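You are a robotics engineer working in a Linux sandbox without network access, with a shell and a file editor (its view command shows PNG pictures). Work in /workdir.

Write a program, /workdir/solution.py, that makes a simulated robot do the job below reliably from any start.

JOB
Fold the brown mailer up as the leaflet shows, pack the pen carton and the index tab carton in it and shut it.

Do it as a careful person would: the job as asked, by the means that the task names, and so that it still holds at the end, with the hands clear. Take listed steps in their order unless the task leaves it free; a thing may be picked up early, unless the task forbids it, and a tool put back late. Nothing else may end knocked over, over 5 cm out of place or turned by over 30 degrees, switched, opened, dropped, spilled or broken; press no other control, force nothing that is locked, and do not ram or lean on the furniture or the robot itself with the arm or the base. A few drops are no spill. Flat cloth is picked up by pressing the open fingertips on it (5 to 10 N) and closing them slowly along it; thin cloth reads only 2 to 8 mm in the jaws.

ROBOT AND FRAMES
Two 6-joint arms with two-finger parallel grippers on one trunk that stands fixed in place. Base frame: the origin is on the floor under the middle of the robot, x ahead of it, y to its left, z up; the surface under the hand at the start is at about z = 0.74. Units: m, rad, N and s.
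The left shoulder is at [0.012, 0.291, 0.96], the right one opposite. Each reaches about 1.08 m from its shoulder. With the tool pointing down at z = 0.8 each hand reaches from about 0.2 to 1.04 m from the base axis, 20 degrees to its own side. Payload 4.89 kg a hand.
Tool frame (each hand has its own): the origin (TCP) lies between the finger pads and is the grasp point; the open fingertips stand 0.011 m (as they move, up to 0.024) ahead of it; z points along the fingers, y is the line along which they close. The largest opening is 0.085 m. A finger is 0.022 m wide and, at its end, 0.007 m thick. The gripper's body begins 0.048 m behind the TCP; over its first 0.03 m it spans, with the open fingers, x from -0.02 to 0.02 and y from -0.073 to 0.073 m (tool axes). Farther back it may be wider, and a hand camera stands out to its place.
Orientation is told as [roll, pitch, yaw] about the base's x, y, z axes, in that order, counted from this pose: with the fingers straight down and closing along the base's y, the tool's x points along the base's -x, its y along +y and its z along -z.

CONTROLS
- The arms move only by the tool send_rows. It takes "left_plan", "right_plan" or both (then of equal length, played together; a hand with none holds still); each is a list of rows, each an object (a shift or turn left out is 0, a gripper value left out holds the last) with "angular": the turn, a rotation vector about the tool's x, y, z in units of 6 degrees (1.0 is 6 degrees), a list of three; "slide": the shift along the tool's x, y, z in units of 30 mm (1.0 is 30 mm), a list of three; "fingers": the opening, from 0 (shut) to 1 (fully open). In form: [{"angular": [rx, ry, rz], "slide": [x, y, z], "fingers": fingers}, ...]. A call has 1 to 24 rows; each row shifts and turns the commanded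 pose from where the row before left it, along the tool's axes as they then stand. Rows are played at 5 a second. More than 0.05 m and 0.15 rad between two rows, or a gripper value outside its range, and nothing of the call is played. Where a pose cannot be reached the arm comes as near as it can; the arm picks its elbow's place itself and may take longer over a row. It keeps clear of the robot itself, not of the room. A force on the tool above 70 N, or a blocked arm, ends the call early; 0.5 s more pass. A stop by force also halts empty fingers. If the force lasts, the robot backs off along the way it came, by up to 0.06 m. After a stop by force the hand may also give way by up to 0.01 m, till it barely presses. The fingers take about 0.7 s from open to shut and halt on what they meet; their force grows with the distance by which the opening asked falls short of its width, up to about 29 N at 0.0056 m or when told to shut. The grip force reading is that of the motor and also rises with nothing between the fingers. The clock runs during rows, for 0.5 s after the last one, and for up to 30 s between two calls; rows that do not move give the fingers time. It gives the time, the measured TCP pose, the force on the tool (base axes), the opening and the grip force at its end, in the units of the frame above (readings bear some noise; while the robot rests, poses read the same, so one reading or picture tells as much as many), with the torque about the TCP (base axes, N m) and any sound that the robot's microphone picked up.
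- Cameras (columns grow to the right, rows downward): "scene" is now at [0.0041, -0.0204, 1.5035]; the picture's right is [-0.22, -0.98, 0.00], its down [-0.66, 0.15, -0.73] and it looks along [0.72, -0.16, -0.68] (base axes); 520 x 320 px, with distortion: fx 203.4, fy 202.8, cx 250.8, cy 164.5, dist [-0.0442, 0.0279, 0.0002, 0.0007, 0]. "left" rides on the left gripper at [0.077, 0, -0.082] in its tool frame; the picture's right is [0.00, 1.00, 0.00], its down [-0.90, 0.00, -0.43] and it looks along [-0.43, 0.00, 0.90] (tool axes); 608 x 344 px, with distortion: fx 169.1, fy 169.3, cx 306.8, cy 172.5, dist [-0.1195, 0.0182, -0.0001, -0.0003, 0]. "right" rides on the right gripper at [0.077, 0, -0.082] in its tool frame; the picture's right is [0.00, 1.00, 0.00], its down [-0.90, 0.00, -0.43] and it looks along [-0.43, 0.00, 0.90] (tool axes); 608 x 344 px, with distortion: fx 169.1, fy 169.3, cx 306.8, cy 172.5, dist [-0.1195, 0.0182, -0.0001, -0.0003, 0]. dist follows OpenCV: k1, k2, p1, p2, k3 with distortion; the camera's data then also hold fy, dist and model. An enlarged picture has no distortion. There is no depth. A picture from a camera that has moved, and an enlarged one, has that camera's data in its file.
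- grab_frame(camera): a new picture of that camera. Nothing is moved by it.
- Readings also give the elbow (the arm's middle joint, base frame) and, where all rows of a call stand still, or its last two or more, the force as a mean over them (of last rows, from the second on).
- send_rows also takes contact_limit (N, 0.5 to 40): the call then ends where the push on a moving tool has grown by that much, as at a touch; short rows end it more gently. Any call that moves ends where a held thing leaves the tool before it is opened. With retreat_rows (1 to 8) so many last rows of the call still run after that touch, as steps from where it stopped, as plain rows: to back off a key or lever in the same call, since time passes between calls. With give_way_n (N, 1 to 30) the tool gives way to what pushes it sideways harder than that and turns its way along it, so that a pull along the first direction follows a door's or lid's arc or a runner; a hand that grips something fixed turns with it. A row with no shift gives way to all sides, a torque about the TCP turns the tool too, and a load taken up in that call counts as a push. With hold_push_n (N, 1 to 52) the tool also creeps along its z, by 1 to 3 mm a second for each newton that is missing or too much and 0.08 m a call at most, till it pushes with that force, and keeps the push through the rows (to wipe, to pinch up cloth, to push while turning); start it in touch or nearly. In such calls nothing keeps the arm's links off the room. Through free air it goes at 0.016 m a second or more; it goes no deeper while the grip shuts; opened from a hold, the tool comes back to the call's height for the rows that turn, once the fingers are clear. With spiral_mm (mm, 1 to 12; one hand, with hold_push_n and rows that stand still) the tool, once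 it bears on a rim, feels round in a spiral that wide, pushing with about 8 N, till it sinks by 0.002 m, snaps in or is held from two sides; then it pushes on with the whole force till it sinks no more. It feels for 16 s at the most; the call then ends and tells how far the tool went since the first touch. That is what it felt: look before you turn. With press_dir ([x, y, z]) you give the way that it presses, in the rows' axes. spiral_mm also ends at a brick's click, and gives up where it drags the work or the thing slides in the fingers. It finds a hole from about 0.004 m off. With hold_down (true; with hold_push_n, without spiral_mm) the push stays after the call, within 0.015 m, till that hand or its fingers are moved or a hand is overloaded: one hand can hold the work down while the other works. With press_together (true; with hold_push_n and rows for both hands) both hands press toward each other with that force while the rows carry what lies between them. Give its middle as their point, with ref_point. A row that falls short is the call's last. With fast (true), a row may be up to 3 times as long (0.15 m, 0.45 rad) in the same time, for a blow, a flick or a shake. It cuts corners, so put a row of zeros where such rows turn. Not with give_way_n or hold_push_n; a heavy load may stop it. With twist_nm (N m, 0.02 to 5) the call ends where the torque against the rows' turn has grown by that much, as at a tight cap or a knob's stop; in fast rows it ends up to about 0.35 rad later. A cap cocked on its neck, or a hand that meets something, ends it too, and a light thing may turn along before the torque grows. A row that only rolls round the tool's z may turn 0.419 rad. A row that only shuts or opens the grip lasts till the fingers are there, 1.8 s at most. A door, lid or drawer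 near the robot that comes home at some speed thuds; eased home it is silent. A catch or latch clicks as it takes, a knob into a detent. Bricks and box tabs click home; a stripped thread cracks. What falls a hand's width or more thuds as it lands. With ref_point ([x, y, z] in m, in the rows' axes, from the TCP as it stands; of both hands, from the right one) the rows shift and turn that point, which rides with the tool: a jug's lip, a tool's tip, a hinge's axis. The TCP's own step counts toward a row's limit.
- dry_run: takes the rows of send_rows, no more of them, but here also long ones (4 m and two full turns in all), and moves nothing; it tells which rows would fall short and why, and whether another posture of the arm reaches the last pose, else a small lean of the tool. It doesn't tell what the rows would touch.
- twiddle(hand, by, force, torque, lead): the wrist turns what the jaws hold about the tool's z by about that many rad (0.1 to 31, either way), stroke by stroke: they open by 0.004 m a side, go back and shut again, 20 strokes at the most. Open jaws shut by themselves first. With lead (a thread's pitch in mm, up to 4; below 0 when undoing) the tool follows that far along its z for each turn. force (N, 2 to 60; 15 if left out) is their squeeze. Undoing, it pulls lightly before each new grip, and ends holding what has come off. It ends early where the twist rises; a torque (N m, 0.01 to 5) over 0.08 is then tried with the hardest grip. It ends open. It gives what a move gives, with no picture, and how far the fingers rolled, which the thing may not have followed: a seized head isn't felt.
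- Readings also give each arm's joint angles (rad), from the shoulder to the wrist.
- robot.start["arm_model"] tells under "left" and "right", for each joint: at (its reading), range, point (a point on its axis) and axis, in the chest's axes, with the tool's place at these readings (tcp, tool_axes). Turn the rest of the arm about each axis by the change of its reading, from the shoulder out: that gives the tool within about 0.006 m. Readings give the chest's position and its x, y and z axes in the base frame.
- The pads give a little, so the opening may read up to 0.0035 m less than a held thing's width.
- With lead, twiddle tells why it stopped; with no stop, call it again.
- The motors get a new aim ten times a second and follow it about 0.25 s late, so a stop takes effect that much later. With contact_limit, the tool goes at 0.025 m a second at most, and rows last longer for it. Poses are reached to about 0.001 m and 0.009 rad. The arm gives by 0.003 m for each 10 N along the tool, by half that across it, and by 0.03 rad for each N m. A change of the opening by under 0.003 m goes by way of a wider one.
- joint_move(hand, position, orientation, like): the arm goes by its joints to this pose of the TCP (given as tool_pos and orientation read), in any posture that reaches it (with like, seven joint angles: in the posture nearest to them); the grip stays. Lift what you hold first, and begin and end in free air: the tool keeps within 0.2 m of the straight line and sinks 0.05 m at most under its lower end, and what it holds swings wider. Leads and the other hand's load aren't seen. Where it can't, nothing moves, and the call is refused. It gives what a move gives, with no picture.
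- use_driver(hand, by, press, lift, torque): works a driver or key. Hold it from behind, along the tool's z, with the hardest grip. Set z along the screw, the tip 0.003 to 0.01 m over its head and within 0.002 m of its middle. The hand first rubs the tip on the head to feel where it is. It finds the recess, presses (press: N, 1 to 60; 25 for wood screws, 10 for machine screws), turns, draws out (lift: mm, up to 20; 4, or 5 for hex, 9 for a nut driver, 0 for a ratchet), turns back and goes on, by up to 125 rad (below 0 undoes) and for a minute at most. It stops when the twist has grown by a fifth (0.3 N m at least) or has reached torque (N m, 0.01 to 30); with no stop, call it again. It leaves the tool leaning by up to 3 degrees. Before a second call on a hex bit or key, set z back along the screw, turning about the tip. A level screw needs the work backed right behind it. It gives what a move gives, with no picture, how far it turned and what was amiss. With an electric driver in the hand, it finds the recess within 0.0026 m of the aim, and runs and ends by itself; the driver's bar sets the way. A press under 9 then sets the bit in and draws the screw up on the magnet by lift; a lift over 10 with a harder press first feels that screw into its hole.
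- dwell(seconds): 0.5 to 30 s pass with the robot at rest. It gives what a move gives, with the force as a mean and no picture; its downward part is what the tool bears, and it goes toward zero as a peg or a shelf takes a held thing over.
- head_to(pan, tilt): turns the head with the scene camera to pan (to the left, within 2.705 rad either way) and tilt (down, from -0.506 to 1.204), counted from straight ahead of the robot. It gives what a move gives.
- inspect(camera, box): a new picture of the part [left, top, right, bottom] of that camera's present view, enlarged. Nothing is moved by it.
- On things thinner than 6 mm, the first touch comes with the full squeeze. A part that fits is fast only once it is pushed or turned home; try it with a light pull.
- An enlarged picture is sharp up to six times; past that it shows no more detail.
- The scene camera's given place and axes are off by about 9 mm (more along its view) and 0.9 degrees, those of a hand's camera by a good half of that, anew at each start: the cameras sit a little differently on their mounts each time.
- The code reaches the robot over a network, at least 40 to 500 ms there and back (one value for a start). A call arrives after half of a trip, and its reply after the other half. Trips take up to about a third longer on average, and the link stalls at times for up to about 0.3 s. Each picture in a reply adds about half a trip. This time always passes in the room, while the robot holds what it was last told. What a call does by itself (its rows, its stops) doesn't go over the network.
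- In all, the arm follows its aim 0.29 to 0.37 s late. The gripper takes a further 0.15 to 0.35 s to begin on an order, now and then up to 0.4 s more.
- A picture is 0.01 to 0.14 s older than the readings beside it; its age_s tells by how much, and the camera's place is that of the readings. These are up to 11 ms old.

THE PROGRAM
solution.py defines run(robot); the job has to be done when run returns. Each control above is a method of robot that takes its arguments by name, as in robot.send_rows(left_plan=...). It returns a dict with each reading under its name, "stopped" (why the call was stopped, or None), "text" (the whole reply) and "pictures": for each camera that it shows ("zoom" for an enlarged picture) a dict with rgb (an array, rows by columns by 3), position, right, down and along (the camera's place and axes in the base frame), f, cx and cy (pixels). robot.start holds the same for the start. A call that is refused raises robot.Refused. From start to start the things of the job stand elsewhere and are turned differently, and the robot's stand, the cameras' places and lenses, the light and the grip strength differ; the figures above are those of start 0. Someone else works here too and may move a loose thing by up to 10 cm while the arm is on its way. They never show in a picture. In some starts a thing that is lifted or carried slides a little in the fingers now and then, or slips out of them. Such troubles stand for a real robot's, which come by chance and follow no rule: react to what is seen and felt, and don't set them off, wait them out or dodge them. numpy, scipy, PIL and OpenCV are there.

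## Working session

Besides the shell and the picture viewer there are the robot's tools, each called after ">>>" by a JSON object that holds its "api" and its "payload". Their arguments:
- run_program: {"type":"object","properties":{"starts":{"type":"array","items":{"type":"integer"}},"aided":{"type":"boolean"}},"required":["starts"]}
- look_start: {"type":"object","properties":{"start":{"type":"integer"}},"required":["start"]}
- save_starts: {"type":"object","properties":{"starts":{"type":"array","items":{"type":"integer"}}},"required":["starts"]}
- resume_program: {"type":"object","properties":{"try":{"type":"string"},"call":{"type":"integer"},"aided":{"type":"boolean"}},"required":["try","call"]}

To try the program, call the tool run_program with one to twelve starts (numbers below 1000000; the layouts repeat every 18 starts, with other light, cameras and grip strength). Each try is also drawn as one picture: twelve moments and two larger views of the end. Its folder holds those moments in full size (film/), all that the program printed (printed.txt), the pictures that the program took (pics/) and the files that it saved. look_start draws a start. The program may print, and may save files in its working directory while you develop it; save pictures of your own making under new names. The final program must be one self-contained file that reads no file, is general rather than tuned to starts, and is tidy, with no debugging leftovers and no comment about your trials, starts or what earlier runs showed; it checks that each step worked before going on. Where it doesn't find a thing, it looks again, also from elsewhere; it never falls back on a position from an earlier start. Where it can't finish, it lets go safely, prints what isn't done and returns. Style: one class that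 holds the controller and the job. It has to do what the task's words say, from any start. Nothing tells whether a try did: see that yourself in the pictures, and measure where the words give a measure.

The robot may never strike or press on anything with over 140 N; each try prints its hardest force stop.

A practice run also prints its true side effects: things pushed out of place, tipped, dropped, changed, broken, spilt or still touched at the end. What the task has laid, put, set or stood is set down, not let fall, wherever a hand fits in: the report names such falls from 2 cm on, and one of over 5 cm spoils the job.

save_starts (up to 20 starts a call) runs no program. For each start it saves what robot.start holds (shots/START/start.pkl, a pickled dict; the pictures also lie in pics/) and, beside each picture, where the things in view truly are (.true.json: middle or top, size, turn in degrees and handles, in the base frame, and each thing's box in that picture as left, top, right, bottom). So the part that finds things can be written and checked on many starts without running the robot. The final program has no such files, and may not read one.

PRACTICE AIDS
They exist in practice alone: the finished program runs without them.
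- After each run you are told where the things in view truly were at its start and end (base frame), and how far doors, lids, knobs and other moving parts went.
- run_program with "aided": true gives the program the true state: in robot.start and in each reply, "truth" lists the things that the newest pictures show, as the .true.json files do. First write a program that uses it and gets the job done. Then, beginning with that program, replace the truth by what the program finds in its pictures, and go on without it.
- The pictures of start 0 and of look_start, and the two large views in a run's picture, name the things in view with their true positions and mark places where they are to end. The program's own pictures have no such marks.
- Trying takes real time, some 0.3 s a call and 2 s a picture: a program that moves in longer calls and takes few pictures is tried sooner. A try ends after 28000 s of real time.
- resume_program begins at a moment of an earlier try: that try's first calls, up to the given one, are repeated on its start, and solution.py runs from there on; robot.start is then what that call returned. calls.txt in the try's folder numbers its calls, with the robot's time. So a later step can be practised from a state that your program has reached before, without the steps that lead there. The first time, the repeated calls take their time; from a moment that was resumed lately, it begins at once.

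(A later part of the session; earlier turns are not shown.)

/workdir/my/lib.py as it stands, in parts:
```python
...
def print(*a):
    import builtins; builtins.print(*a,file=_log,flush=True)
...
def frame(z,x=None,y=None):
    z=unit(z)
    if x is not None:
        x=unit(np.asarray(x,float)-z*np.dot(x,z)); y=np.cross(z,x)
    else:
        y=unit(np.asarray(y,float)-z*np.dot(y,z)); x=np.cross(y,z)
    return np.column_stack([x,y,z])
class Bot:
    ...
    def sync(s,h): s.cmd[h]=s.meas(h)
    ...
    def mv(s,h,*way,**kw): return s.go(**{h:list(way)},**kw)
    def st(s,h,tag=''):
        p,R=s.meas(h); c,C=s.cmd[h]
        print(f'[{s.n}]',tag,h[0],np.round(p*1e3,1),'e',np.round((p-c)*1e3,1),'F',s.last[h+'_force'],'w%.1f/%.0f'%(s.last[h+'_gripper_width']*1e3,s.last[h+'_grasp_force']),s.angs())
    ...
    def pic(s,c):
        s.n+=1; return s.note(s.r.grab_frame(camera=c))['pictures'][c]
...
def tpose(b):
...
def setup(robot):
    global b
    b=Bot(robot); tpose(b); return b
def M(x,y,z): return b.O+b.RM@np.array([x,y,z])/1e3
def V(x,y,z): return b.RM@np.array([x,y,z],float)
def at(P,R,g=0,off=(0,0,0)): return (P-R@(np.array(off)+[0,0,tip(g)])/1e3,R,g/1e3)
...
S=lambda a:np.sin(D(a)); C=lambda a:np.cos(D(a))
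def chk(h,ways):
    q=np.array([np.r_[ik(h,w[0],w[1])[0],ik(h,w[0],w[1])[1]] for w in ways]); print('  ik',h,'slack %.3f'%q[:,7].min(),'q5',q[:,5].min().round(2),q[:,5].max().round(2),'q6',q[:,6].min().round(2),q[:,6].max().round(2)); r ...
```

```bash
cd /workdir; ls; ls my; cat my/lib.py; cat my/e4.py; cat my/l.sh
```

```text
my
pics
runs
shots
solution.py
start0
a.png
b.png
dump.py
e1.py
e2.py
e3.py
e4.py
l.sh
lib.py
mont.py
scenes0.png
scenes1.png
t.py
import numpy as np, pickle, json, cv2, time
from scipy.spatial.transform import Rotation as Rot, Slerp
np.set_printoptions(precision=4,suppress=True,linewidth=200)
_log=open('log.txt','w') if __name__!='lib' else None
def print(*a):
    import builtins; builtins.print(*a,file=_log,flush=True)
R0=np.diag([-1.,1.,-1.])
def rv(v): return Rot.from_rotvec(np.asarray(v,float)).as_matrix()
def rz(a): return rv([0,0,a])
def ry(a): return rv([0,a,0])
def rx(a): return rv([a,0,0])
D=np.radians
def unit(v):
    v=np.asarray(v,float); return v/np.linalg.norm(v)
def frame(z,x=None,y=None):
    z=unit(z)
    if x is not None:
        x=unit(np.asarray(x,float)-z*np.dot(x,z)); y=np.cross(z,x)
    else:
        y=unit(np.asarray(y,float)-z*np.dot(y,z)); x=np.cross(y,z)
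    return np.column_stack([x,y,z])
class Bot:
    def __init__(s,robot):
        s.r=robot; s.last=robot.start; s.cmd={}; s.n=0; s.T={}
        for h in ('left','right'): s.sync(h)
        s.note(robot.start)
    def note(s,r):
        for t in r.get('truth',[]): s.T[t['name']]=t
        return r
    def meas(s,h):
        return np.array(s.last[h+'_tool_pos'],float), Rot.from_euler('xyz',s.last[h+'_orientation']).as_matrix()@R0
    def sync(s,h): s.cmd[h]=s.meas(h)
    def F(s,h): return np.array(s.last[h+'_force'])
    def interp(s,h,way,step,astep):
        p,R=s.cmd[h]; out=[]
        for w in way:
            q=p if w[0] is None else np.asarray(w[0],float); Q=R if len(w)<2 or w[1] is None else w[1]; g=w[2] if len(w)>2 else None
            d=Rot.from_matrix(R.T@Q).as_rotvec()
            n=int(max(1,np.ceil(np.linalg.norm(q-p)/step-1e-6),np.ceil(np.linalg.norm(d)/astep-1e-6)))
            for i in range(1,n+1): out.append((p+(q-p)*i/n,R@rv(d*i/n),g))
            p,R=q,Q
        return out
    def go(s,left=None,right=None,step=0.035,astep=0.14,sync=True,wait=0,**kw):
        P={h:s.interp(h,w,step,astep) for h,w in (('left',left),('right',right)) if w}
        n=max(len(v) for v in P.values())+wait
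        for h in P: P[h]+= [P[h][-1]]*(n-len(P[h]))
        for i in range(0,n,24):
            a={}
            for h in P:
                rows=[]; p,R=s.cmd[h]
                for q,Q,g in P[h][i:i+24]:
                    row={'slide':(R.T@(q-p)/0.03).tolist(),'angular':(Rot.from_matrix(R.T@Q).as_rotvec()/D(6)).tolist()}
                    if g is not None: row['fingers']=float(np.clip(g/0.085,0,1))
                    rows.append(row); p,R=q,Q
                s.cmd[h]=(p,R); a[h+'_plan']=rows
            s.last=s.note(s.r.send_rows(**a,**kw)); s.n+=1
            if s.last['stopped']:
                if 'contact_limit' not in kw: print('  stopped:',s.last['stopped'])
                for h in P: s.sync(h)
                return s.last['stopped']
            extra=[l for l in s.last['text'].split('\n') if not l.startswith(('left','right','time','chest','head','stops so'))]
            if extra and 'mean' not in extra[0] or len(extra)>1: print('  TEXT',extra)
        if sync:
            for h in P:
                e=np.linalg.norm(s.meas(h)[0]-s.cmd[h][0])
                if e>0.004: print('  OFF',h,round(e*1e3,1),'call',s.n)
                s.sync(h)
    def mv(s,h,*way,**kw): return s.go(**{h:list(way)},**kw)
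    def st(s,h,tag=''):
        p,R=s.meas(h); c,C=s.cmd[h]
        print(f'[{s.n}]',tag,h[0],np.round(p*1e3,1),'e',np.round((p-c)*1e3,1),'F',s.last[h+'_force'],'w%.1f/%.0f'%(s.last[h+'_gripper_width']*1e3,s.last[h+'_grasp_force']),s.angs())
    def angs(s): return ' '.join(''.join(w[0] for w in k.split()[2:])+'=%.0f'%t['now'] for k,t in s.T.items() if 'now' in t and abs(t['now'])>1.5)
    def pic(s,c):
        s.n+=1; return s.note(s.r.grab_frame(camera=c))['pictures'][c]
    def zoom(s,c,box):
        s.n+=1; return s.note(s.r.inspect(camera=c,box=[int(b) for b in box]))['pictures']['zoom']
    def dwell(s,t):
        s.n+=1; s.last=s.note(s.r.dwell(seconds=t))
    def ang(s,tag=''):
        print('   ANG',tag,{k.replace('brown mailer ',''):t['now'] for k,t in s.T.items() if 'now' in t and abs(t['now'])>0.4}, s.T['brown mailer']['centre'],s.T['brown mailer']['yaw'],s.T['brown mailer']['tilt'])
def ik(h,p,R):
    p=np.array(p,float)-[0,0,0.96]; R=R.copy()
    if h=='left':
        M=np.diag([1.,-1,1]); p=M@p; R=M@R@M
    z=R[:,2]; W=p-0.242*z-[0.06,-0.42,0]
    r=np.hypot(W[0],W[1]); q1=np.arctan2(W[1],W[0])-np.arcsin(0.134/r)
    er=np.array([np.cos(q1),np.sin(q1),0]); et=np.array([-er[1],er[0],0])
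    d5=unit(np.cross(z,et)); q5=np.arccos(z@et)
    A=W-0.1*d5; a,c=A@er,A[2]; L=np.hypot(a,c)
    q3=np.arccos(np.clip((L*L-0.425**2-0.392**2)/(2*.425*.392),-1,1))
    q2=np.arctan2(a,c)-np.arctan2(.392*np.sin(q3),.425+.392*np.cos(q3))
    q4=q2+q3-np.arctan2(-d5[2],d5@er)
    q6=np.arctan2(R[:,1]@d5,-R[:,0]@d5)
    return np.array([q1,q2,0,q3,q4,q5,q6]),0.817-L
def project(c,P):
    P=np.asarray(P,float)-np.array(c['position']); z=P@np.array(c['along']); x=P@np.array(c['right'])/z; y=P@np.array(c['down'])/z
    if 'dist' in c:
        k1,k2,p1,p2,k3=c['dist']; r=x*x+y*y; g=1+k1*r+k2*r*r+k3*r**3
        x,y=x*g+2*p1*x*y+p2*(r+2*x*x),y*g+p1*(r+2*y*y)+2*p2*x*y
    return np.stack([c['f']*x+c['cx'],c.get('fy',c['f'])*y+c['cy']],-1)
def rectify(c,o,ex,ey,w,h):
    u,v=np.meshgrid(np.arange(w),np.arange(h)); P=np.array(o)+u[...,None]*np.array(ex)+v[...,None]*np.array(ey)
    m=project(c,P).astype(np.float32); m[(P-np.array(c['position']))@np.array(c['along'])<0.01]=-9
    return cv2.remap(c['rgb'],m[...,0],m[...,1],cv2.INTER_CUBIC)
def loadpic(f):
    c=json.load(open(f[:-4]+'.json')); c['rgb']=cv2.imread(f)[:,:,::-1].copy(); return c
PIV={'':(0,0),'back wall':(0,53.9),'front wall':(0,-53.9),'left outer wall':(-93.2,0),'right outer wall':(93.2,0)}
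def tpose(b):
    A=[];B=[]
    for t in b.last['truth']:
        k=t['name'][13:]
        if t['name'].startswith('brown') and k in PIV: A.append(PIV[k]); B.append(t.get('pivot',t['centre'])[:2])
    A=np.array(A)/1e3;B=np.array(B); m=b.T['brown mailer']
    a=(A-A.mean(0))@[1,1j]; c=(B-B.mean(0))@[1,1j]; yaw=np.angle((c*a.conj()).sum()+0.0035*np.exp(1j*D(m['yaw'])))
    b.RM=rz(yaw); b.O=np.r_[B.mean(0)-b.RM[:2,:2]@A.mean(0),0.74]
    print('  pose',np.round(b.O*1e3,1),round(np.degrees(yaw),1),'tilt',m['tilt'])
def tip(g):
    return 23.8-57.2+np.sqrt(57.5**2-(g/2-5.7)**2)
def setup(robot):
    global b
    b=Bot(robot); tpose(b); return b
def M(x,y,z): return b.O+b.RM@np.array([x,y,z])/1e3
def V(x,y,z): return b.RM@np.array([x,y,z],float)
def at(P,R,g=0,off=(0,0,0)): return (P-R@(np.array(off)+[0,0,tip(g)])/1e3,R,g/1e3)
def press(h,P,R,g,F,clear=12):
    up=np.array([0,0,1e-3])
    b.mv(h,at(P+up*clear,R,g))
    b.mv(h,at(P-up*8,R,g),step=0.004,contact_limit=3)
    b.mv(h,(b.cmd[h][0]-up*F,),sync=False,wait=2,step=0.006); b.st(h,'press')
def look(c,P,w):
    cam=b.pic(c) if c!='scene' else b.r.start['pictures'].get('scene') or b.pic('scene')
    b.r.start['pictures'][c]=cam
    u=project(cam,P); b.zoom(c,[u[0]-w,u[1]-w*.6,u[0]+w,u[1]+w*.6])
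S=lambda a:np.sin(D(a)); C=lambda a:np.cos(D(a))
def chk(h,ways):
    q=np.array([np.r_[ik(h,w[0],w[1])[0],ik(h,w[0],w[1])[1]] for w in ways]); print('  ik',h,'slack %.3f'%q[:,7].min(),'q5',q[:,5].min().round(2),q[:,5].max().round(2),'q6',q[:,6].min().round(2),q[:,6].max().round(2)); return ways
def run(robot):
    b=setup(robot)
    Rl=frame(V(0,S(53),-C(53)),x=V(0,-1,0))
    RT=lambda t: frame(V(-S(t),S(12),-C(t)),x=V(-1,0,0)) 
    lead=(11,0,0)
    b.go(left=[at(M(-20,-60,120),Rl,85)],right=[at(M(90,236,100),RT(0),0,lead)])
    press('left',M(-20,-16,12),Rl,85,14); tpose(b)
    h='right'
    b.mv(h,*chk(h,[at(M(86,236,12),RT(0),0,lead)]))
    b.mv(h,at(M(86,236,-5),RT(0),0,lead),step=0.004,contact_limit=2); b.st(h)
    z0=(b.meas(h)[0]-at(M(86,236,0),RT(0),0,lead)[0])[2]*1e3; print('z0',z0)
    K=dict(sync=False,step=0.025,astep=0.14)
    b.mv(h,at(M(73,236,z0),RT(0),0,lead),step=0.004,sync=False,wait=2); b.st(h)
    b.mv(h,at(M(73,236,6),RT(0),0,lead),at(M(73,235.5,14),RT(3),0,lead),at(M(73,234.5,24),RT(10),0,lead),**K); b.st(h)
    b.mv(h,at(M(72,232,36),RT(50),0,lead),at(M(55,230,38),RT(52),0,lead),**K); b.st(h); b.pic(h)
    RS=lambda a: frame(V(-S(52),S(12)*max(0,1-a/60),-C(52)),x=V(-1,0,0)) 
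    def arc(a): return at(M(55,54+182*C(a)+14*S(a),1.5+182*S(a)-14*C(a)),RS(a),0,lead)
    b.mv(h,*chk(h,[arc(a) for a in range(22,91,7)]),**K); b.st(h)
    b.mv(h,*[arc(a) for a in range(92,135,7)],**K); b.st(h); b.st('left'); b.pic(h)
    b.mv(h,arc(138),**K); b.st(h); b.dwell(8); b.st(h);b.st('left')
    b.mv(h,*[arc(a) for a in range(130,55,-7)],**K); b.st(h); tpose(b); b.pic('scene')
cd /workdir; date +%T; d=$(ls -d runs/*|tail -1); echo $d; cat $d/log.txt; tail -1 $d/calls.txt; tail -5 $d/printed.txt
```

View /workdir/start0/pics/000_scene.png

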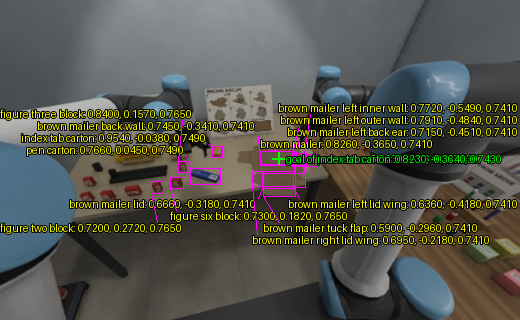

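```bash
cd /workdir; cat my/dump.py; python my/dump.py 2>/dev/null | head -60; ls shots/5 shots/5/pics; ls runs; ls runs/014*/ runs/014*/pics
```

```text
import json,pickle,numpy as np,cv2
for s in range(18):
    T={}
    for c in ['scene','right','left']:
        for t in json.load(open(f'shots/{s}/pics/000_{c}.true.json'))['things']:
            T[t['name']]=t
    d=pickle.load(open(f'shots/{s}/start.pkl','rb'))
    print('---',s,d['left_tool_pos'],d['right_tool_pos'],d['chest position'],d['head pan, tilt'])
    for n,t in T.items():
        if 'moves' not in t: print('  ',n,t.get('centre',t.get('top')),t.get('size'),t.get('yaw'))
ims=[pickle.load(open(f'shots/{s}/start.pkl','rb'))['pictures']['scene']['rgb'] for s in range(18)]
for k in range(2):
    cv2.imwrite(f'my/scenes{k}.png',np.vstack([np.hstack(ims[k*9+i*3:k*9+i*3+3]) for i in range(3)])[:,:,::-1])
--- 0 [0.6294, 0.0649, 0.9961] [0.6329, -0.433, 0.9904] [0.0, 0.0002, 0.9601] [-0.222, 0.747]
   brown mailer [0.826, -0.365, 0.741] [0.186, 0.108, 0.003] 74.0
   pen carton [0.766, 0.045, 0.749] [0.15, 0.045, 0.018] -124.0
   brown mailer inside [0.823, -0.364, 0.743] [0.142, 0.081] 74.0
   index tab carton [0.954, -0.038, 0.749] [0.08, 0.05, 0.018] -12.0
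   figure six block [0.73, 0.182, 0.765] [0.049, 0.022, 0.05] -93.0
   figure two block [0.72, 0.272, 0.765] [0.039, 0.022, 0.05] -84.0
   figure three block [0.84, 0.157, 0.765] [0.039, 0.022, 0.05] -85.0
--- 1 [0.4523, 0.4526, 1.0021] [0.5655, -0.5444, 0.9919] [0.0, 0.0001, 0.9601] [-0.271, 0.745]
   brown mailer [0.798, -0.484, 0.741] [0.186, 0.108, 0.003] -21.0
   pen carton [0.942, -0.133, 0.749] [0.15, 0.045, 0.018] -63.0
   brown mailer inside [0.799, -0.48, 0.743] [0.142, 0.081] -21.0
   index tab carton [0.656, -0.248, 0.749] [0.08, 0.05, 0.018] 139.0
   figure eight block [0.665, 0.392, 0.765] [0.049, 0.022, 0.05] -95.0
   word block [0.67, 0.282, 0.765] [0.063, 0.022, 0.05] -92.0
   figure two block [0.67, 0.172, 0.765] [0.039, 0.022, 0.05] -84.0
--- 2 [0.5513, 0.1003, 1.063] [0.576, -0.401, 1.0509] [0.0001, -0.0001, 0.9601] [-0.14, 0.792]
   brown mailer [0.828, -0.207, 0.741] [0.186, 0.108, 0.003] 178.0
   pen carton [0.671, 0.025, 0.749] [0.15, 0.045, 0.018] 74.0
   brown mailer inside [0.828, -0.211, 0.743] [0.142, 0.081] 178.0
   index tab carton [0.845, 0.051, 0.749] [0.08, 0.05, 0.018] -134.0
   figure six block [0.68, 0.182, 0.765] [0.049, 0.022, 0.05] -93.0
   figure two block [0.67, 0.272, 0.765] [0.039, 0.022, 0.05] -84.0
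   figure three block [0.79, 0.157, 0.765] [0.039, 0.022, 0.05] -85.0
--- 3 [0.6151, 0.1021, 1.0029] [0.4853, -0.499, 1.0613] [-0.0, -0.0001, 0.9601] [-0.264, 0.744]
   brown mailer [0.783, -0.368, 0.741] [0.186, 0.108, 0.003] -124.0
   pen carton [0.744, -0.121, 0.749] [0.15, 0.045, 0.018] 89.0
   brown mailer inside [0.786, -0.37, 0.743] [0.142, 0.081] -124.0
   index tab carton [0.963, -0.04, 0.749] [0.08, 0.05, 0.018] 151.0
   figure six block [0.73, 0.182, 0.765] [0.049, 0.022, 0.05] -93.0
   figure two block [0.72, 0.272, 0.765] [0.039, 0.022, 0.05] -84.0
   figure three block [0.84, 0.157, 0.765] [0.039, 0.022, 0.05] -85.0
   word block [0.72, 0.382, 0.765] [0.063, 0.022, 0.05] -92.0
   grooved post [0.95, 0.201, 0.798] [0.014, 0.014, 0.105] -180.0
   post holder [0.95, 0.175, 0.755] [0.09, 0.05, 0.03] -90.0
--- 4 [0.558, 0.0531, 1.0793] [0.5292, -0.3912, 1.0639] [-0.0, -0.0, 0.96] [-0.243, 0.716]
   brown mailer [0.796, -0.406, 0.741] [0.186, 0.108, 0.003] -74.0
   pen carton [0.823, -0.06, 0.749] [0.15, 0.045, 0.018] -136.0
   brown mailer inside [0.8, -0.405, 0.743] [0.142, 0.081] -74.0
   index tab carton [0.941, -0.034, 0.749] [0.08, 0.05, 0.018] -101.0
   figure six block [0.78, 0.082, 0.765] [0.049, 0.022, 0.05] -93.0
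   figure two block [0.77, 0.172, 0.765] [0.039, 0.022, 0.05] -84.0
   word block [0.77, 0.282, 0.765] [0.063, 0.022, 0.05] -92.0
--- 5 [0.6446, 0.0536, 0.9824] [0.5698, -0.485, 1.0784] [-0.0, 0.0001, 0.96] [-0.204, 0.686]
   brown mailer [0.814, -0.382, 0.741] [0.186, 0.108, 0.003] -82.0
   pen carton [0.851, -0.066, 0.749] [0.15, 0.045, 0.018] 43.0
   brown mailer inside [0.818, -0.382, 0.743] [0.142, 0.081] -82.0
   index tab carton [1.039, -0.155, 0.749] [0.08, 0.05, 0.018] -86.0
   figure six block [0.78, 0.082, 0.765] [0.049, 0.022, 0.05] -93.0
   figure two block [0.77, 0.172, 0.765] [0.039, 0.022, 0.05] -84.0
   figure three block [0.89, 0.057, 0.765] [0.039, 0.022, 0.05] -85.0
   word block [0.77, 0.282, 0.765] [0.063, 0.022, 0.05] -92.0
   grooved post [1.0, 0.101, 0.798] [0.014, 0.014, 0.105] -180.0
   sign foot [0.9, 0.28, 0.771] [0.278, 0.072, 0.062] -90.0
--- 6 [0.553, 0.0915, 1.0754] [0.6176, -0.4806, 0.9882] [-0.0, -0.0, 0.9601] [-0.314, 0.827]
   brown mailer [0.731, -0.361, 0.741] [0.186, 0.108, 0.003] -108.0
   pen carton [0.706, 0.004, 0.749] [0.15, 0.045, 0.018] 69.0
   brown mailer inside [0.735, -0.362, 0.743] [0.142, 0.081] -108.0
   index tab carton [0.96, -0.091, 0.749] [0.08, 0.05, 0.018] 155.0
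   figure six block [0.68, 0.182, 0.765] [0.049, 0.022, 0.05] -93.0
shots/5:
pics
start.pkl

shots/5/pics:
000_left.json
000_left.png
000_left.true.json
000_right.json
000_right.png
000_right.true.json
000_scene.json
000_scene.png
000_scene.true.json
002_start2
003_start2
004_start17
005_start17
006_start17
007_start17
008_start17
009_start17
010_start17
011_start5
012_start5
013_start5
014_start5
runs/014_start5/:
calls.txt
film
film.png
log.txt
pics
printed.txt
solution.py

runs/014_start5/pics:
018_right.json
018_right.png
031_right.json
031_right.png
035_right.json
035_right.png
040_scene.json
040_scene.png
```

View /workdir/my/scenes0.png

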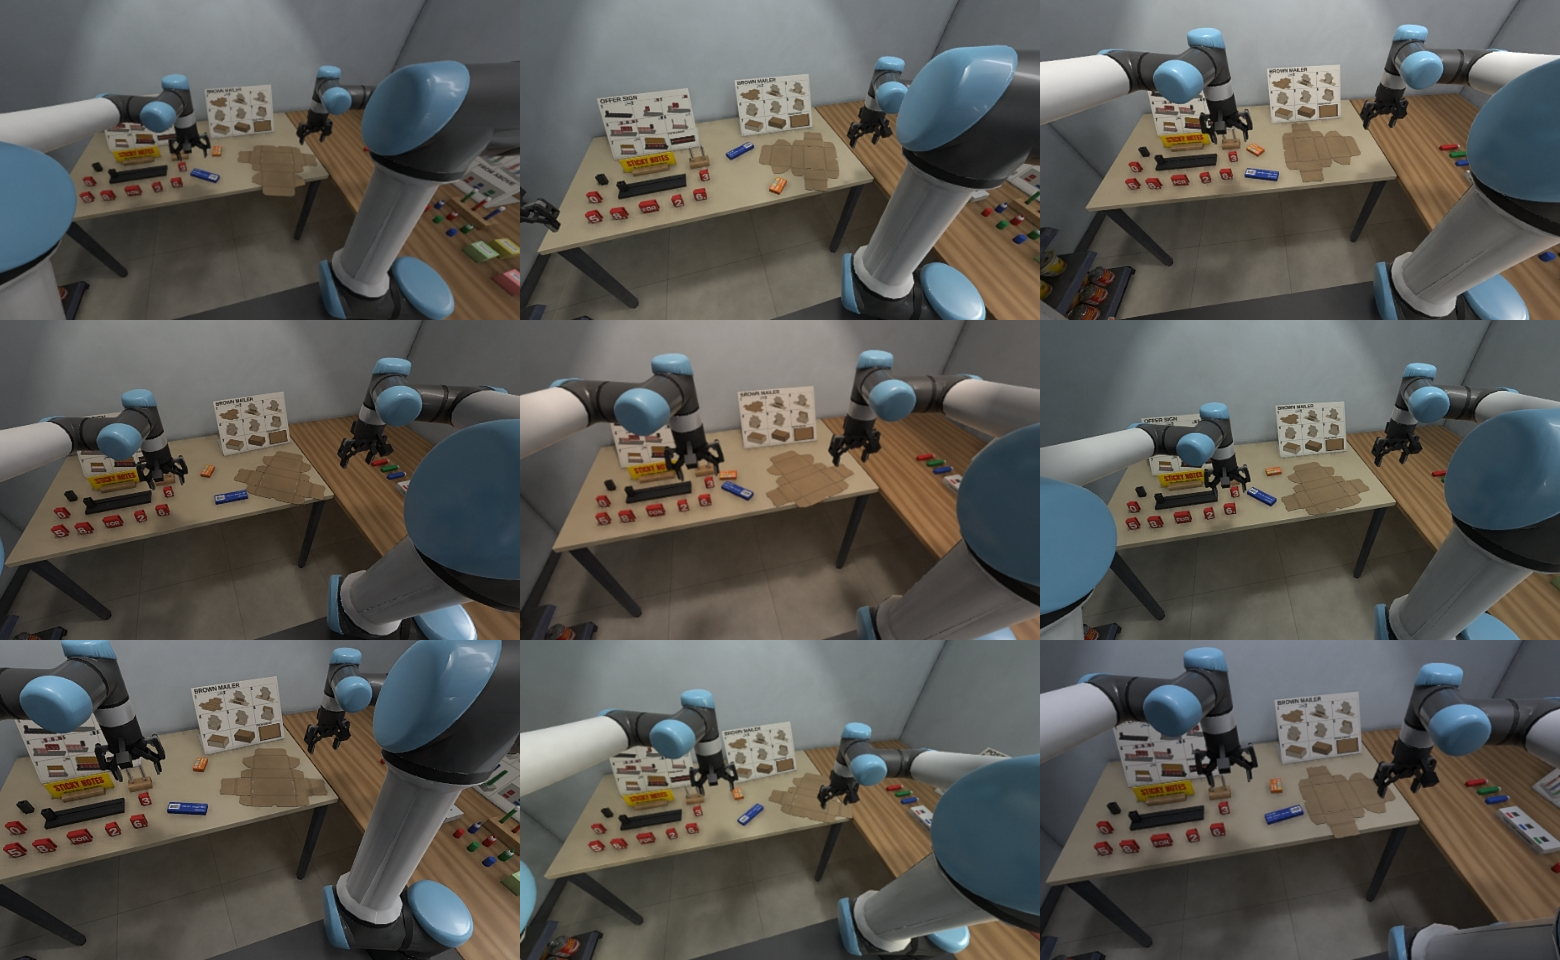

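```bash
cd /workdir; cat runs/014*/log.txt; cat runs/013*/log.txt | head -30; sed -n '/^def run/,$p' runs/013*/solution.py;  sed -n '/^def run/,$p' runs/009*/solution.py; cat runs/009*/log.txt
```

```text
  pose [ 747.2 -307.2  740. ] -89.8 tilt 0
  OFF right 11.7 call 1
[4] press l [ 722.9 -287.6  757.6] e [-0.2 -0.2 13.3] F [-2.3, 4.2, 21.9] w85.8/1 
  pose [ 747.8 -307.2  740. ] -89.8 tilt 0
  ik right slack 0.054 q5 1.54 1.54 q6 1.43 1.43
[6]  r [ 979.3 -404.1  764.1] e [0. 0. 0.] F [-1.1, -0.1, 2.8] w0.0/29 
z0 0.7818767728812182
[7]  r [ 979.4 -390.2  764.1] e [0.2 0.2 0. ] F [1.0, -2.6, 3.2] w0.0/29 
[8]  r [ 978.  -394.9  784.2] e [-0.1 -0.6 -0.9] F [-0.4, -0.8, -0.9] w0.0/29 
[9]  r [ 977.1 -387.3  784.2] e [ 1.2 -0.5 -0.1] F [-0.9, -0.1, 0.4] w0.0/29 
  ik right slack 0.027 q5 0.67 0.75 q6 1.0 1.04
[11]  r [ 832.3 -387.3  926.8] e [ 0.4  0.1 -0.8] F [0.3, -0.6, 0.5] w0.0/29 
[12]  r [ 686.3 -387.4  887.1] e [ 0.6  0.6 -1. ] F [-0.3, 0.7, -0.2] w0.0/30 
[12]  l [ 723.4 -287.8  757.9] e [ 0.3 -0.4 13.6] F [0.1, 0.4, 3.6] w85.2/0 
[14]  r [ 675.9 -387.   878.8] e [-0.3  1.  -0.9] F [0.3, 0.3, 0.2] w0.0/29 
[15]  r [ 675.9 -387.   878.8] e [-0.3  1.  -0.9] F [0.6, 0.4, 0.3] w0.0/29 
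[15]  l [ 723.4 -287.8  757.9] e [ 0.3 -0.4 13.6] F [0.4, -0.6, 3.3] w85.2/1 
[16]  r [ 904.2 -386.9  897.3] e [-1.   0.3 -0.8] F [0.1, 0.2, 0.3] w0.0/29 
  pose [ 748.  -306.6  740. ] -88.7 tilt 0
  pose [ 813.8 -382.4  740. ] -82.0 tilt 0
[1]  r [ 738.5 -418.5  752.6] e [ 1.7 -0.   8.7] F [1.0, -0.2, 18.6] w83.6/9 
  stopped: stopped in row 4 (right hand): the force on the tool passed its limit at 70 N (the readings are from after the stop); the commanded pose is now the measured one
[2]  r [ 740.9 -418.4  759.2] e [0. 0. 0.] F [-4.0, -0.2, 9.2] w63.3/6 
  pose [ 820.2 -381.6  740. ] -82.0 tilt 0
  stopped: stopped in row 2 (right hand): the force on the tool passed its limit at 70 N (the readings are from after the stop); the commanded pose is now the measured one
[3] (3,) r [ 747.3 -417.4  758.6] e [0. 0. 0.] F [-1.7, 0.1, 5.0] w63.9/3 
  pose [ 826.4 -380.8  740. ] -81.7 tilt 0
[4] (6, 10) r [ 757.1 -416.9  756. ] e [ 0.8 -0.6  1.7] F [1.5, 1.3, 6.2] w64.9/3 
  pose [ 829. -381.  740.] -81.4 tilt 0
  stopped: stopped in row 3 (right hand): the held thing left the tool; the commanded pose is now the measured one
[5] (15, 20) r [ 759.6 -416.9  757.3] e [0. 0. 0.] F [1.0, -0.2, 2.7] w64.3/1 
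  pose [ 829.4 -381.   740. ] -81.7 tilt 0
[6] (25, 30) r [ 770.5 -415.3  766.5] e [-0.7 -0.5 -0.2] F [-0.9, 0.7, 3.3] w63.6/0 
  pose [ 833.  -380.6  740. ] -81.2 tilt 0
[7] (35, 40) r [ 782.3 -414.   770.8] e [-0.6 -0.4  0.1] F [1.1, -1.2, 2.9] w63.6/0 
  pose [ 838.  -379.8  740. ] -80.8 tilt 0
[9]  r [ 760.7 -417.2  759.6] e [0. 0. 0.] F [-0.5, 1.0, 1.5] w80.3/0 
  pose [ 837.6 -379.8  740. ] -81.0 tilt 0
def run(robot):
    b=setup(robot); h='right'; X=25
    RT=lambda t: frame(V(0,-np.sin(D(t)),-np.cos(D(t))),y=V(0,1,0))
    def PA(t,g,YA,dz): return at(M(X,YA,3+dz),RT(t),g,(0,g/2+6.5,0))
    YA=-115.1+74+6.5
    K=dict(sync=False,step=0.012,astep=0.1)
    b.mv(h,PA(-1,80,YA,-11),wait=2,**K); b.st(h)
    def Q(t,g,sq,dz): p,R,_=PA(t,g,YA,dz); return p,R,0.062
    b.mv(h,Q(-1,74,3,-11),wait=5,**K); b.st(h); tpose(b)
    def gap(t):
        a=YA+53.9; ph=D(t)+np.arcsin(a*np.sin(D(t))/61.2)
        return 61.2*np.cos(ph-D(t))+a*np.cos(D(t))-6.5-1.5*np.sin(D(t))
    for ts in ((3,),(6,10),(15,20),(25,30),(35,40)):
        b.mv(h,*[Q(t,gap(t),3,-11) for t in ts],wait=1,**K); b.st(h,ts); tpose(b)
    b.pic(h)
    b.mv(h,PA(40,80,YA,5),PA(0,80,YA,5),step=0.02); b.st(h);tpose(b)
def run(robot):
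    b=Bot(robot); t0=time.time()
    RM=rz(D(-91.55)); O=np.array([0.716,-0.26,0.74])
    M=lambda x,y,z:O+RM@np.array([x,y,z])/1e3
    V=lambda x,y,z:RM@np.array([x,y,z],float)
    def at(P,R,off=(0,0,23.8),g=0): return (P-R@np.array(off)/1e3,R,g)
    Rl=frame(V(0.5,0,-0.87),x=V(-1,0,0)); ol=(0,0,11)
    b.mv('left',at(M(-60,66,60),Rl,ol,0.085),at(M(-60,66,13),Rl,ol,0.085))
    b.mv('left',at(M(-60,66,-5),Rl,ol,0.085),step=0.003,contact_limit=3); b.st('left')
    b.mv('left',(b.cmd['left'][0]-[0,0,0.018],),sync=False,wait=2,step=0.006); b.st('left'); print(b.last['left_gripper_width'],b.last['left_wrist_torque'])
    Rr=frame(V(0,0.75,-0.66),x=V(0,-1,0))
    off=(-11,0,23.8)
    K=dict(sync=False,wait=0,step=0.012)
    b.mv('right',at(M(25,-130,-8),Rr,off))
    b.mv('right',at(M(25,-105,-3),Rr,off),**K)
    def S(a,t=0,r=47):
        b.mv('right',*[at(M(25,-54-r*np.cos(D(x)),1.5+r*np.sin(D(x))),Rr,off if x<135 else (11,0,23.8)) for x in np.linspace(S.a,a,1+max(1,int(abs(a-S.a)/14)))[1:]],sync=False,wait=t,step=0.03); S.a=a
        b.st('right',a)
        if t:
            F=b.F('right'); p=b.meas('right')[0]
            print('      M',round((np.cross(p-M(0,-54,1.5),F)+b.last['right_wrist_torque'])@V(1,0,0),3),b.T['brown mailer']['centre'],b.T['brown mailer']['yaw'])
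    S.a=0
    S(10,5);S(25,5);S(50,5);S(90,5);S(130,5);S(50);S(150,5);S(70);S(165,5);S(70);S(180,5);S(150,5);S(120,5);S(70);S(70,20)
    b.st('left')
    b.pic('left');b.pic('right'); print(time.time()-t0)
[2]  l [ 783.6 -196.1  757.8] e [0. 0. 0.] F [0.5, -0.4, 0.1] 
[3]  l [ 784. -196.  757.] e [ 0.4  0.1 17.2] F [-6.9, 4.5, 29.1] 
0.0857 [0.24, 0.36, -0.01]
[6] 10 r [ 588.9 -282.5  755.9] e [-1.  -0.9 -1.2] F [-4.3, -2.7, -3.0] fw=16
      M 0.279 [0.718, -0.261, 0.742] -91.0
[7] 25 r [ 593.  -282.1  767.9] e [-0.6 -0.4 -0.9] F [-1.2, -2.3, -3.8] fw=27
      M 0.269 [0.718, -0.261, 0.742] -91.0
[8] 50 r [ 605.2 -282.5  783.7] e [-0.8 -0.5 -1.3] F [-1.3, 0.2, -4.4] fw=47
      M 0.202 [0.718, -0.261, 0.742] -91.0
[9] 90 r [ 636.1 -283.   795.8] e [-0.1 -0.1 -0.2] F [-4.0, -1.1, -2.4] fw=88
      M 0.236 [0.718, -0.261, 0.742] -91.0
[10] 130 r [ 666.5 -283.6  786.5] e [0.1 0.1 1.5] F [-1.9, -0.9, 2.0] fw=128
      M 0.145 [0.718, -0.261, 0.741] -91.0
[11] 50 r [ 606.2 -281.9  785. ] e [0.2 0.1 0. ] F [0.5, 0.5, 0.0] fw=68
[12] 150 r [ 689.2 -284.4  791.7] e [-2.2 -0.1  2.7] F [-8.2, -1.2, 8.2] fw=144 rfe=-19 lfe=-19
      M 0.52 [0.72, -0.262, 0.741] -90.0
[13] 70 r [ 620.6 -283.3  792.9] e [ 0.5 -0.9 -0.2] F [0.2, -0.7, -0.3] fw=77 rfe=-5 lfe=-5
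[14] 165 r [ 693.5 -284.4  784.2] e [-2.6  0.1  6.6] F [-10.0, 0.2, 15.5] fw=151 rfe=-41 lfe=-41
      M 0.796 [0.726, -0.263, 0.741] -88.0
[15] 70 r [ 620.5 -282.5  793.2] e [ 0.4 -0.1  0.1] F [0.6, -0.3, 0.0] fw=84 rfe=-21 lfe=-21
[16] 180 r [ 695.3 -284.3  778.3] e [-2.4  0.2 12.8] F [-13.9, -1.2, 30.2] fw=159 rfe=-72 lfe=-65
      M 1.507 [0.727, -0.263, 0.741] -88.0
[17] 150 r [ 691.9 -284.4  788.8] e [ 0.5 -0.1 -0.2] F [-0.6, 1.8, 1.9] fw=143 rfe=-35 lfe=-32
      M 0.078 [0.727, -0.263, 0.741] -88.0
[18] 120 r [ 660.9 -284.8  789.5] e [ 1.2 -1.3 -0.2] F [0.3, 0.1, -0.7] fw=141 rfe=-35 lfe=-32
      M -0.023 [0.727, -0.263, 0.742] -88.0
[19] 70 r [ 621.1 -282.7  793.5] e [ 1.  -0.3  0.4] F [0.2, -0.4, -0.7] fw=141 rfe=-35 lfe=-32
[20] 70 r [ 620.8 -282.5  792.7] e [ 0.7 -0.1 -0.4] F [-0.2, 0.2, 0.0] fw=140 rfe=-35 lfe=-32
      M 0.011 [0.727, -0.263, 0.742] -88.0
[20]  l [ 786.8 -196.3  756.1] e [ 3.2 -0.2 16.3] F [2.2, 1.3, 25.2] fw=140 rfe=-35 lfe=-32
65.73238635063171
```

View /workdir/runs/014_start5/pics/031_right.png

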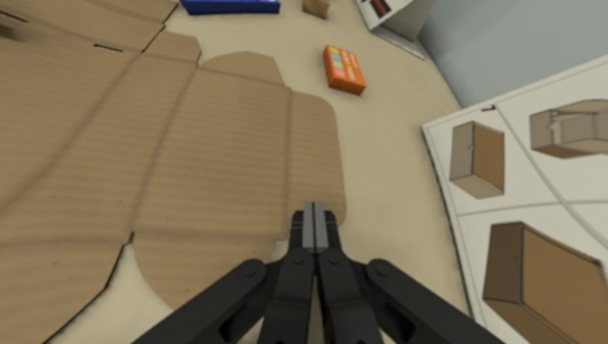

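```bash
cd /workdir; sed -i "s/                for h in P: s.sync(h)\n                return/XX/" my/lib.py
python - <<'E'
s=open('/workdir/my/lib.py').read()
s=s.replace("                for h in P: s.sync(h)\n                return","                for h in ('left','right'): s.sync(h)\n                return")
s+='''
def H(s,a,X=55,r=26,t=32,g=3,back=0,dz=0,shut=True):
    u=np.array([0,-C(a),S(a)]); ex=np.array([s,0,0.])
    R=frame(V(*(S(t)*ex-C(t)*u)),x=V(*ex)); P=np.array([-s*X,-53.9,1.5+dz])+r*u
    p,R,gg=at(M(*P),R,g,(0,0,back)); return p,R,(0 if g<=3 else gg)
def tq(h): return b.last[h+'_wrist_torque']
'''
open('/workdir/my/lib.py','w').write(s)
E
cat > my/e5.py <<'E'
def run(robot):
    b=setup(robot); h='left'
    p,R,g=H(1,0,g=36,back=70)
    b.mv(h,*chk(h,[(p+[-0.03,0.05,0.2],R,g),(p,R,g)])); b.st(h); print(b.last['left_joint angles'])
    b.mv(h,H(1,0,g=36,back=60)); b.mv(h,H(1,0,g=36,back=1),step=0.02); b.st(h); b.pic(h)
    b.mv(h,H(1,0),wait=5,sync=False); b.st(h); print(tq(h)); tpose(b)
    K=dict(sync=False,astep=0.1)
    for A in ((10,20,30),(40,50,60),(70,80,90)):
        b.mv(h,*chk(h,[H(1,a) for a in A]),**K); b.st(h,A[-1]); print(tq(h))
    b.pic(h); tpose(b); b.pic('scene')
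E
cat my/lib.py my/e5.py > solution.py
```

```text
(no output)
```

>>> {"api": "resume_program", "payload": {"try": "011_start5", "call": 13, "aided": true}}

```text
start 5: the program ran to its end; ended at 41 s after 10 calls; force stops 0; side effects: order box front is still touched; picture: runs/015_start5/film.png
truly, at the start (base frame, m): brown mailer middle [0.814, -0.382, 0.741], turned -82.0 degrees; pen carton middle [0.851, -0.066, 0.749], turned 43.0 degrees; brown mailer inside top [0.818, -0.382, 0.743], turned -82.0 degrees; index tab carton middle [1.039, -0.155, 0.749], turned -86.0 degrees; figure six block middle [0.78, 0.082, 0.765], turned -93.0 degrees; figure two block middle [0.77, 0.172, 0.765], turned -84.0 degrees; figure three block middle [0.89, 0.057, 0.765], turned -85.0 degrees; word block middle [0.77, 0.282, 0.765], turned -92.0 degrees; brown mailer left inner wall middle [0.787, -0.193, 0.741], turned to 0.0 degrees (shut 90.0, open 0.0); brown mailer right front ear middle [0.747, -0.506, 0.741], turned to -0.0 degrees (shut 90.0, open 0.0); brown mailer front wall middle [0.73, -0.394, 0.741], turned to 0.0 degrees (shut 90.0, open 0.0); brown mailer left wall top middle [0.792, -0.226, 0.741], turned to 0.0 degrees (shut 90.0, open 0.0); grooved post middle [1.0, 0.049, 0.798], turned -180.0 degrees; grooved post middle [1.0, 0.101, 0.798], turned -180.0 degrees; sign foot middle [0.9, 0.28, 0.771], turned -90.0 degrees; brown mailer left front ear middle [0.715, -0.281, 0.741], turned to -0.0 degrees (shut 90.0, open 0.0)
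truly, at the end (base frame, m): brown mailer middle [0.747, -0.307, 0.742], turned -90.0 degrees; pen carton middle [0.861, -0.048, 0.749], turned 37.0 degrees; brown mailer inside top [0.751, -0.307, 0.743], turned -90.0 degrees; index tab carton middle [1.039, -0.155, 0.749], turned -86.0 degrees; brown mailer left front ear middle [0.693, -0.193, 0.771], turned to 0.1 degrees (shut 90.0, open 0.0); brown mailer front wall middle [0.692, -0.307, 0.772], turned to 89.4 degrees (shut 90.0, open 0.0); brown mailer left outer wall middle [0.747, -0.183, 0.742], turned to 0.1 degrees (shut 90.0, open 0.0); brown mailer left wall top middle [0.747, -0.149, 0.742], turned to 0.1 degrees (shut 90.0, open 0.0); brown mailer left inner wall middle [0.747, -0.116, 0.742], turned to 0.1 degrees (shut 90.0, open 0.0); brown mailer left back ear middle [0.83, -0.194, 0.742], turned to 0.5 degrees (shut 90.0, open 0.0); brown mailer back wall middle [0.831, -0.308, 0.742], turned to 0.1 degrees (shut 90.0, open 0.0); brown mailer right front ear middle [0.692, -0.421, 0.771], turned to 0.4 degrees (shut 90.0, open 0.0); brown mailer right outer wall middle [0.746, -0.431, 0.742], turned to 0.0 degrees (shut 90.0, open 0.0); brown mailer left lid wing middle [0.915, -0.203, 0.742], turned to 0.1 degrees (shut 90.0, open 0.0); brown mailer right back ear middle [0.829, -0.421, 0.742], turned to 0.5 degrees (shut 90.0, open 0.0); brown mailer lid middle [0.914, -0.308, 0.742], turned to 0.0 degrees (shut 90.0, open 0.0)
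truly, parts that move: brown mailer left inner wall turns from 90 (shut) to 0 (open) degrees: 0 at the start, 0 to 0.1 on the way, 0.1 at the end; brown mailer right front ear turns from 90 (shut) to 0 (open) degrees: -0 at the start, -0 to 0.4 on the way, 0.4 at the end; brown mailer front wall turns from 90 (shut) to 0 (open) degrees: 0 at the start, -0.1 to 89.5 on the way, 89.4 at the end; brown mailer left wall top turns from 90 (shut) to 0 (open) degrees: 0 at the start, 0 to 0.1 on the way, 0.1 at the end; brown mailer left front ear turns from 90 (shut) to 0 (open) degrees: -0 at the start, -0 to 0.1 on the way, 0.1 at the end; brown mailer left outer wall turns from 90 (shut) to 0 (open) degrees: -0 at the start, -0 to 0.1 on the way, 0.1 at the end; brown mailer left back ear turns from 90 (shut) to 0 (open) degrees: 0.5 at the start, 0.5 to 0.5 on the way, 0.5 at the end; brown mailer back wall turns from 90 (shut) to 0 (open) degrees: -0 at the start, -0.1 to 0.4 on the way, 0.1 at the end
```

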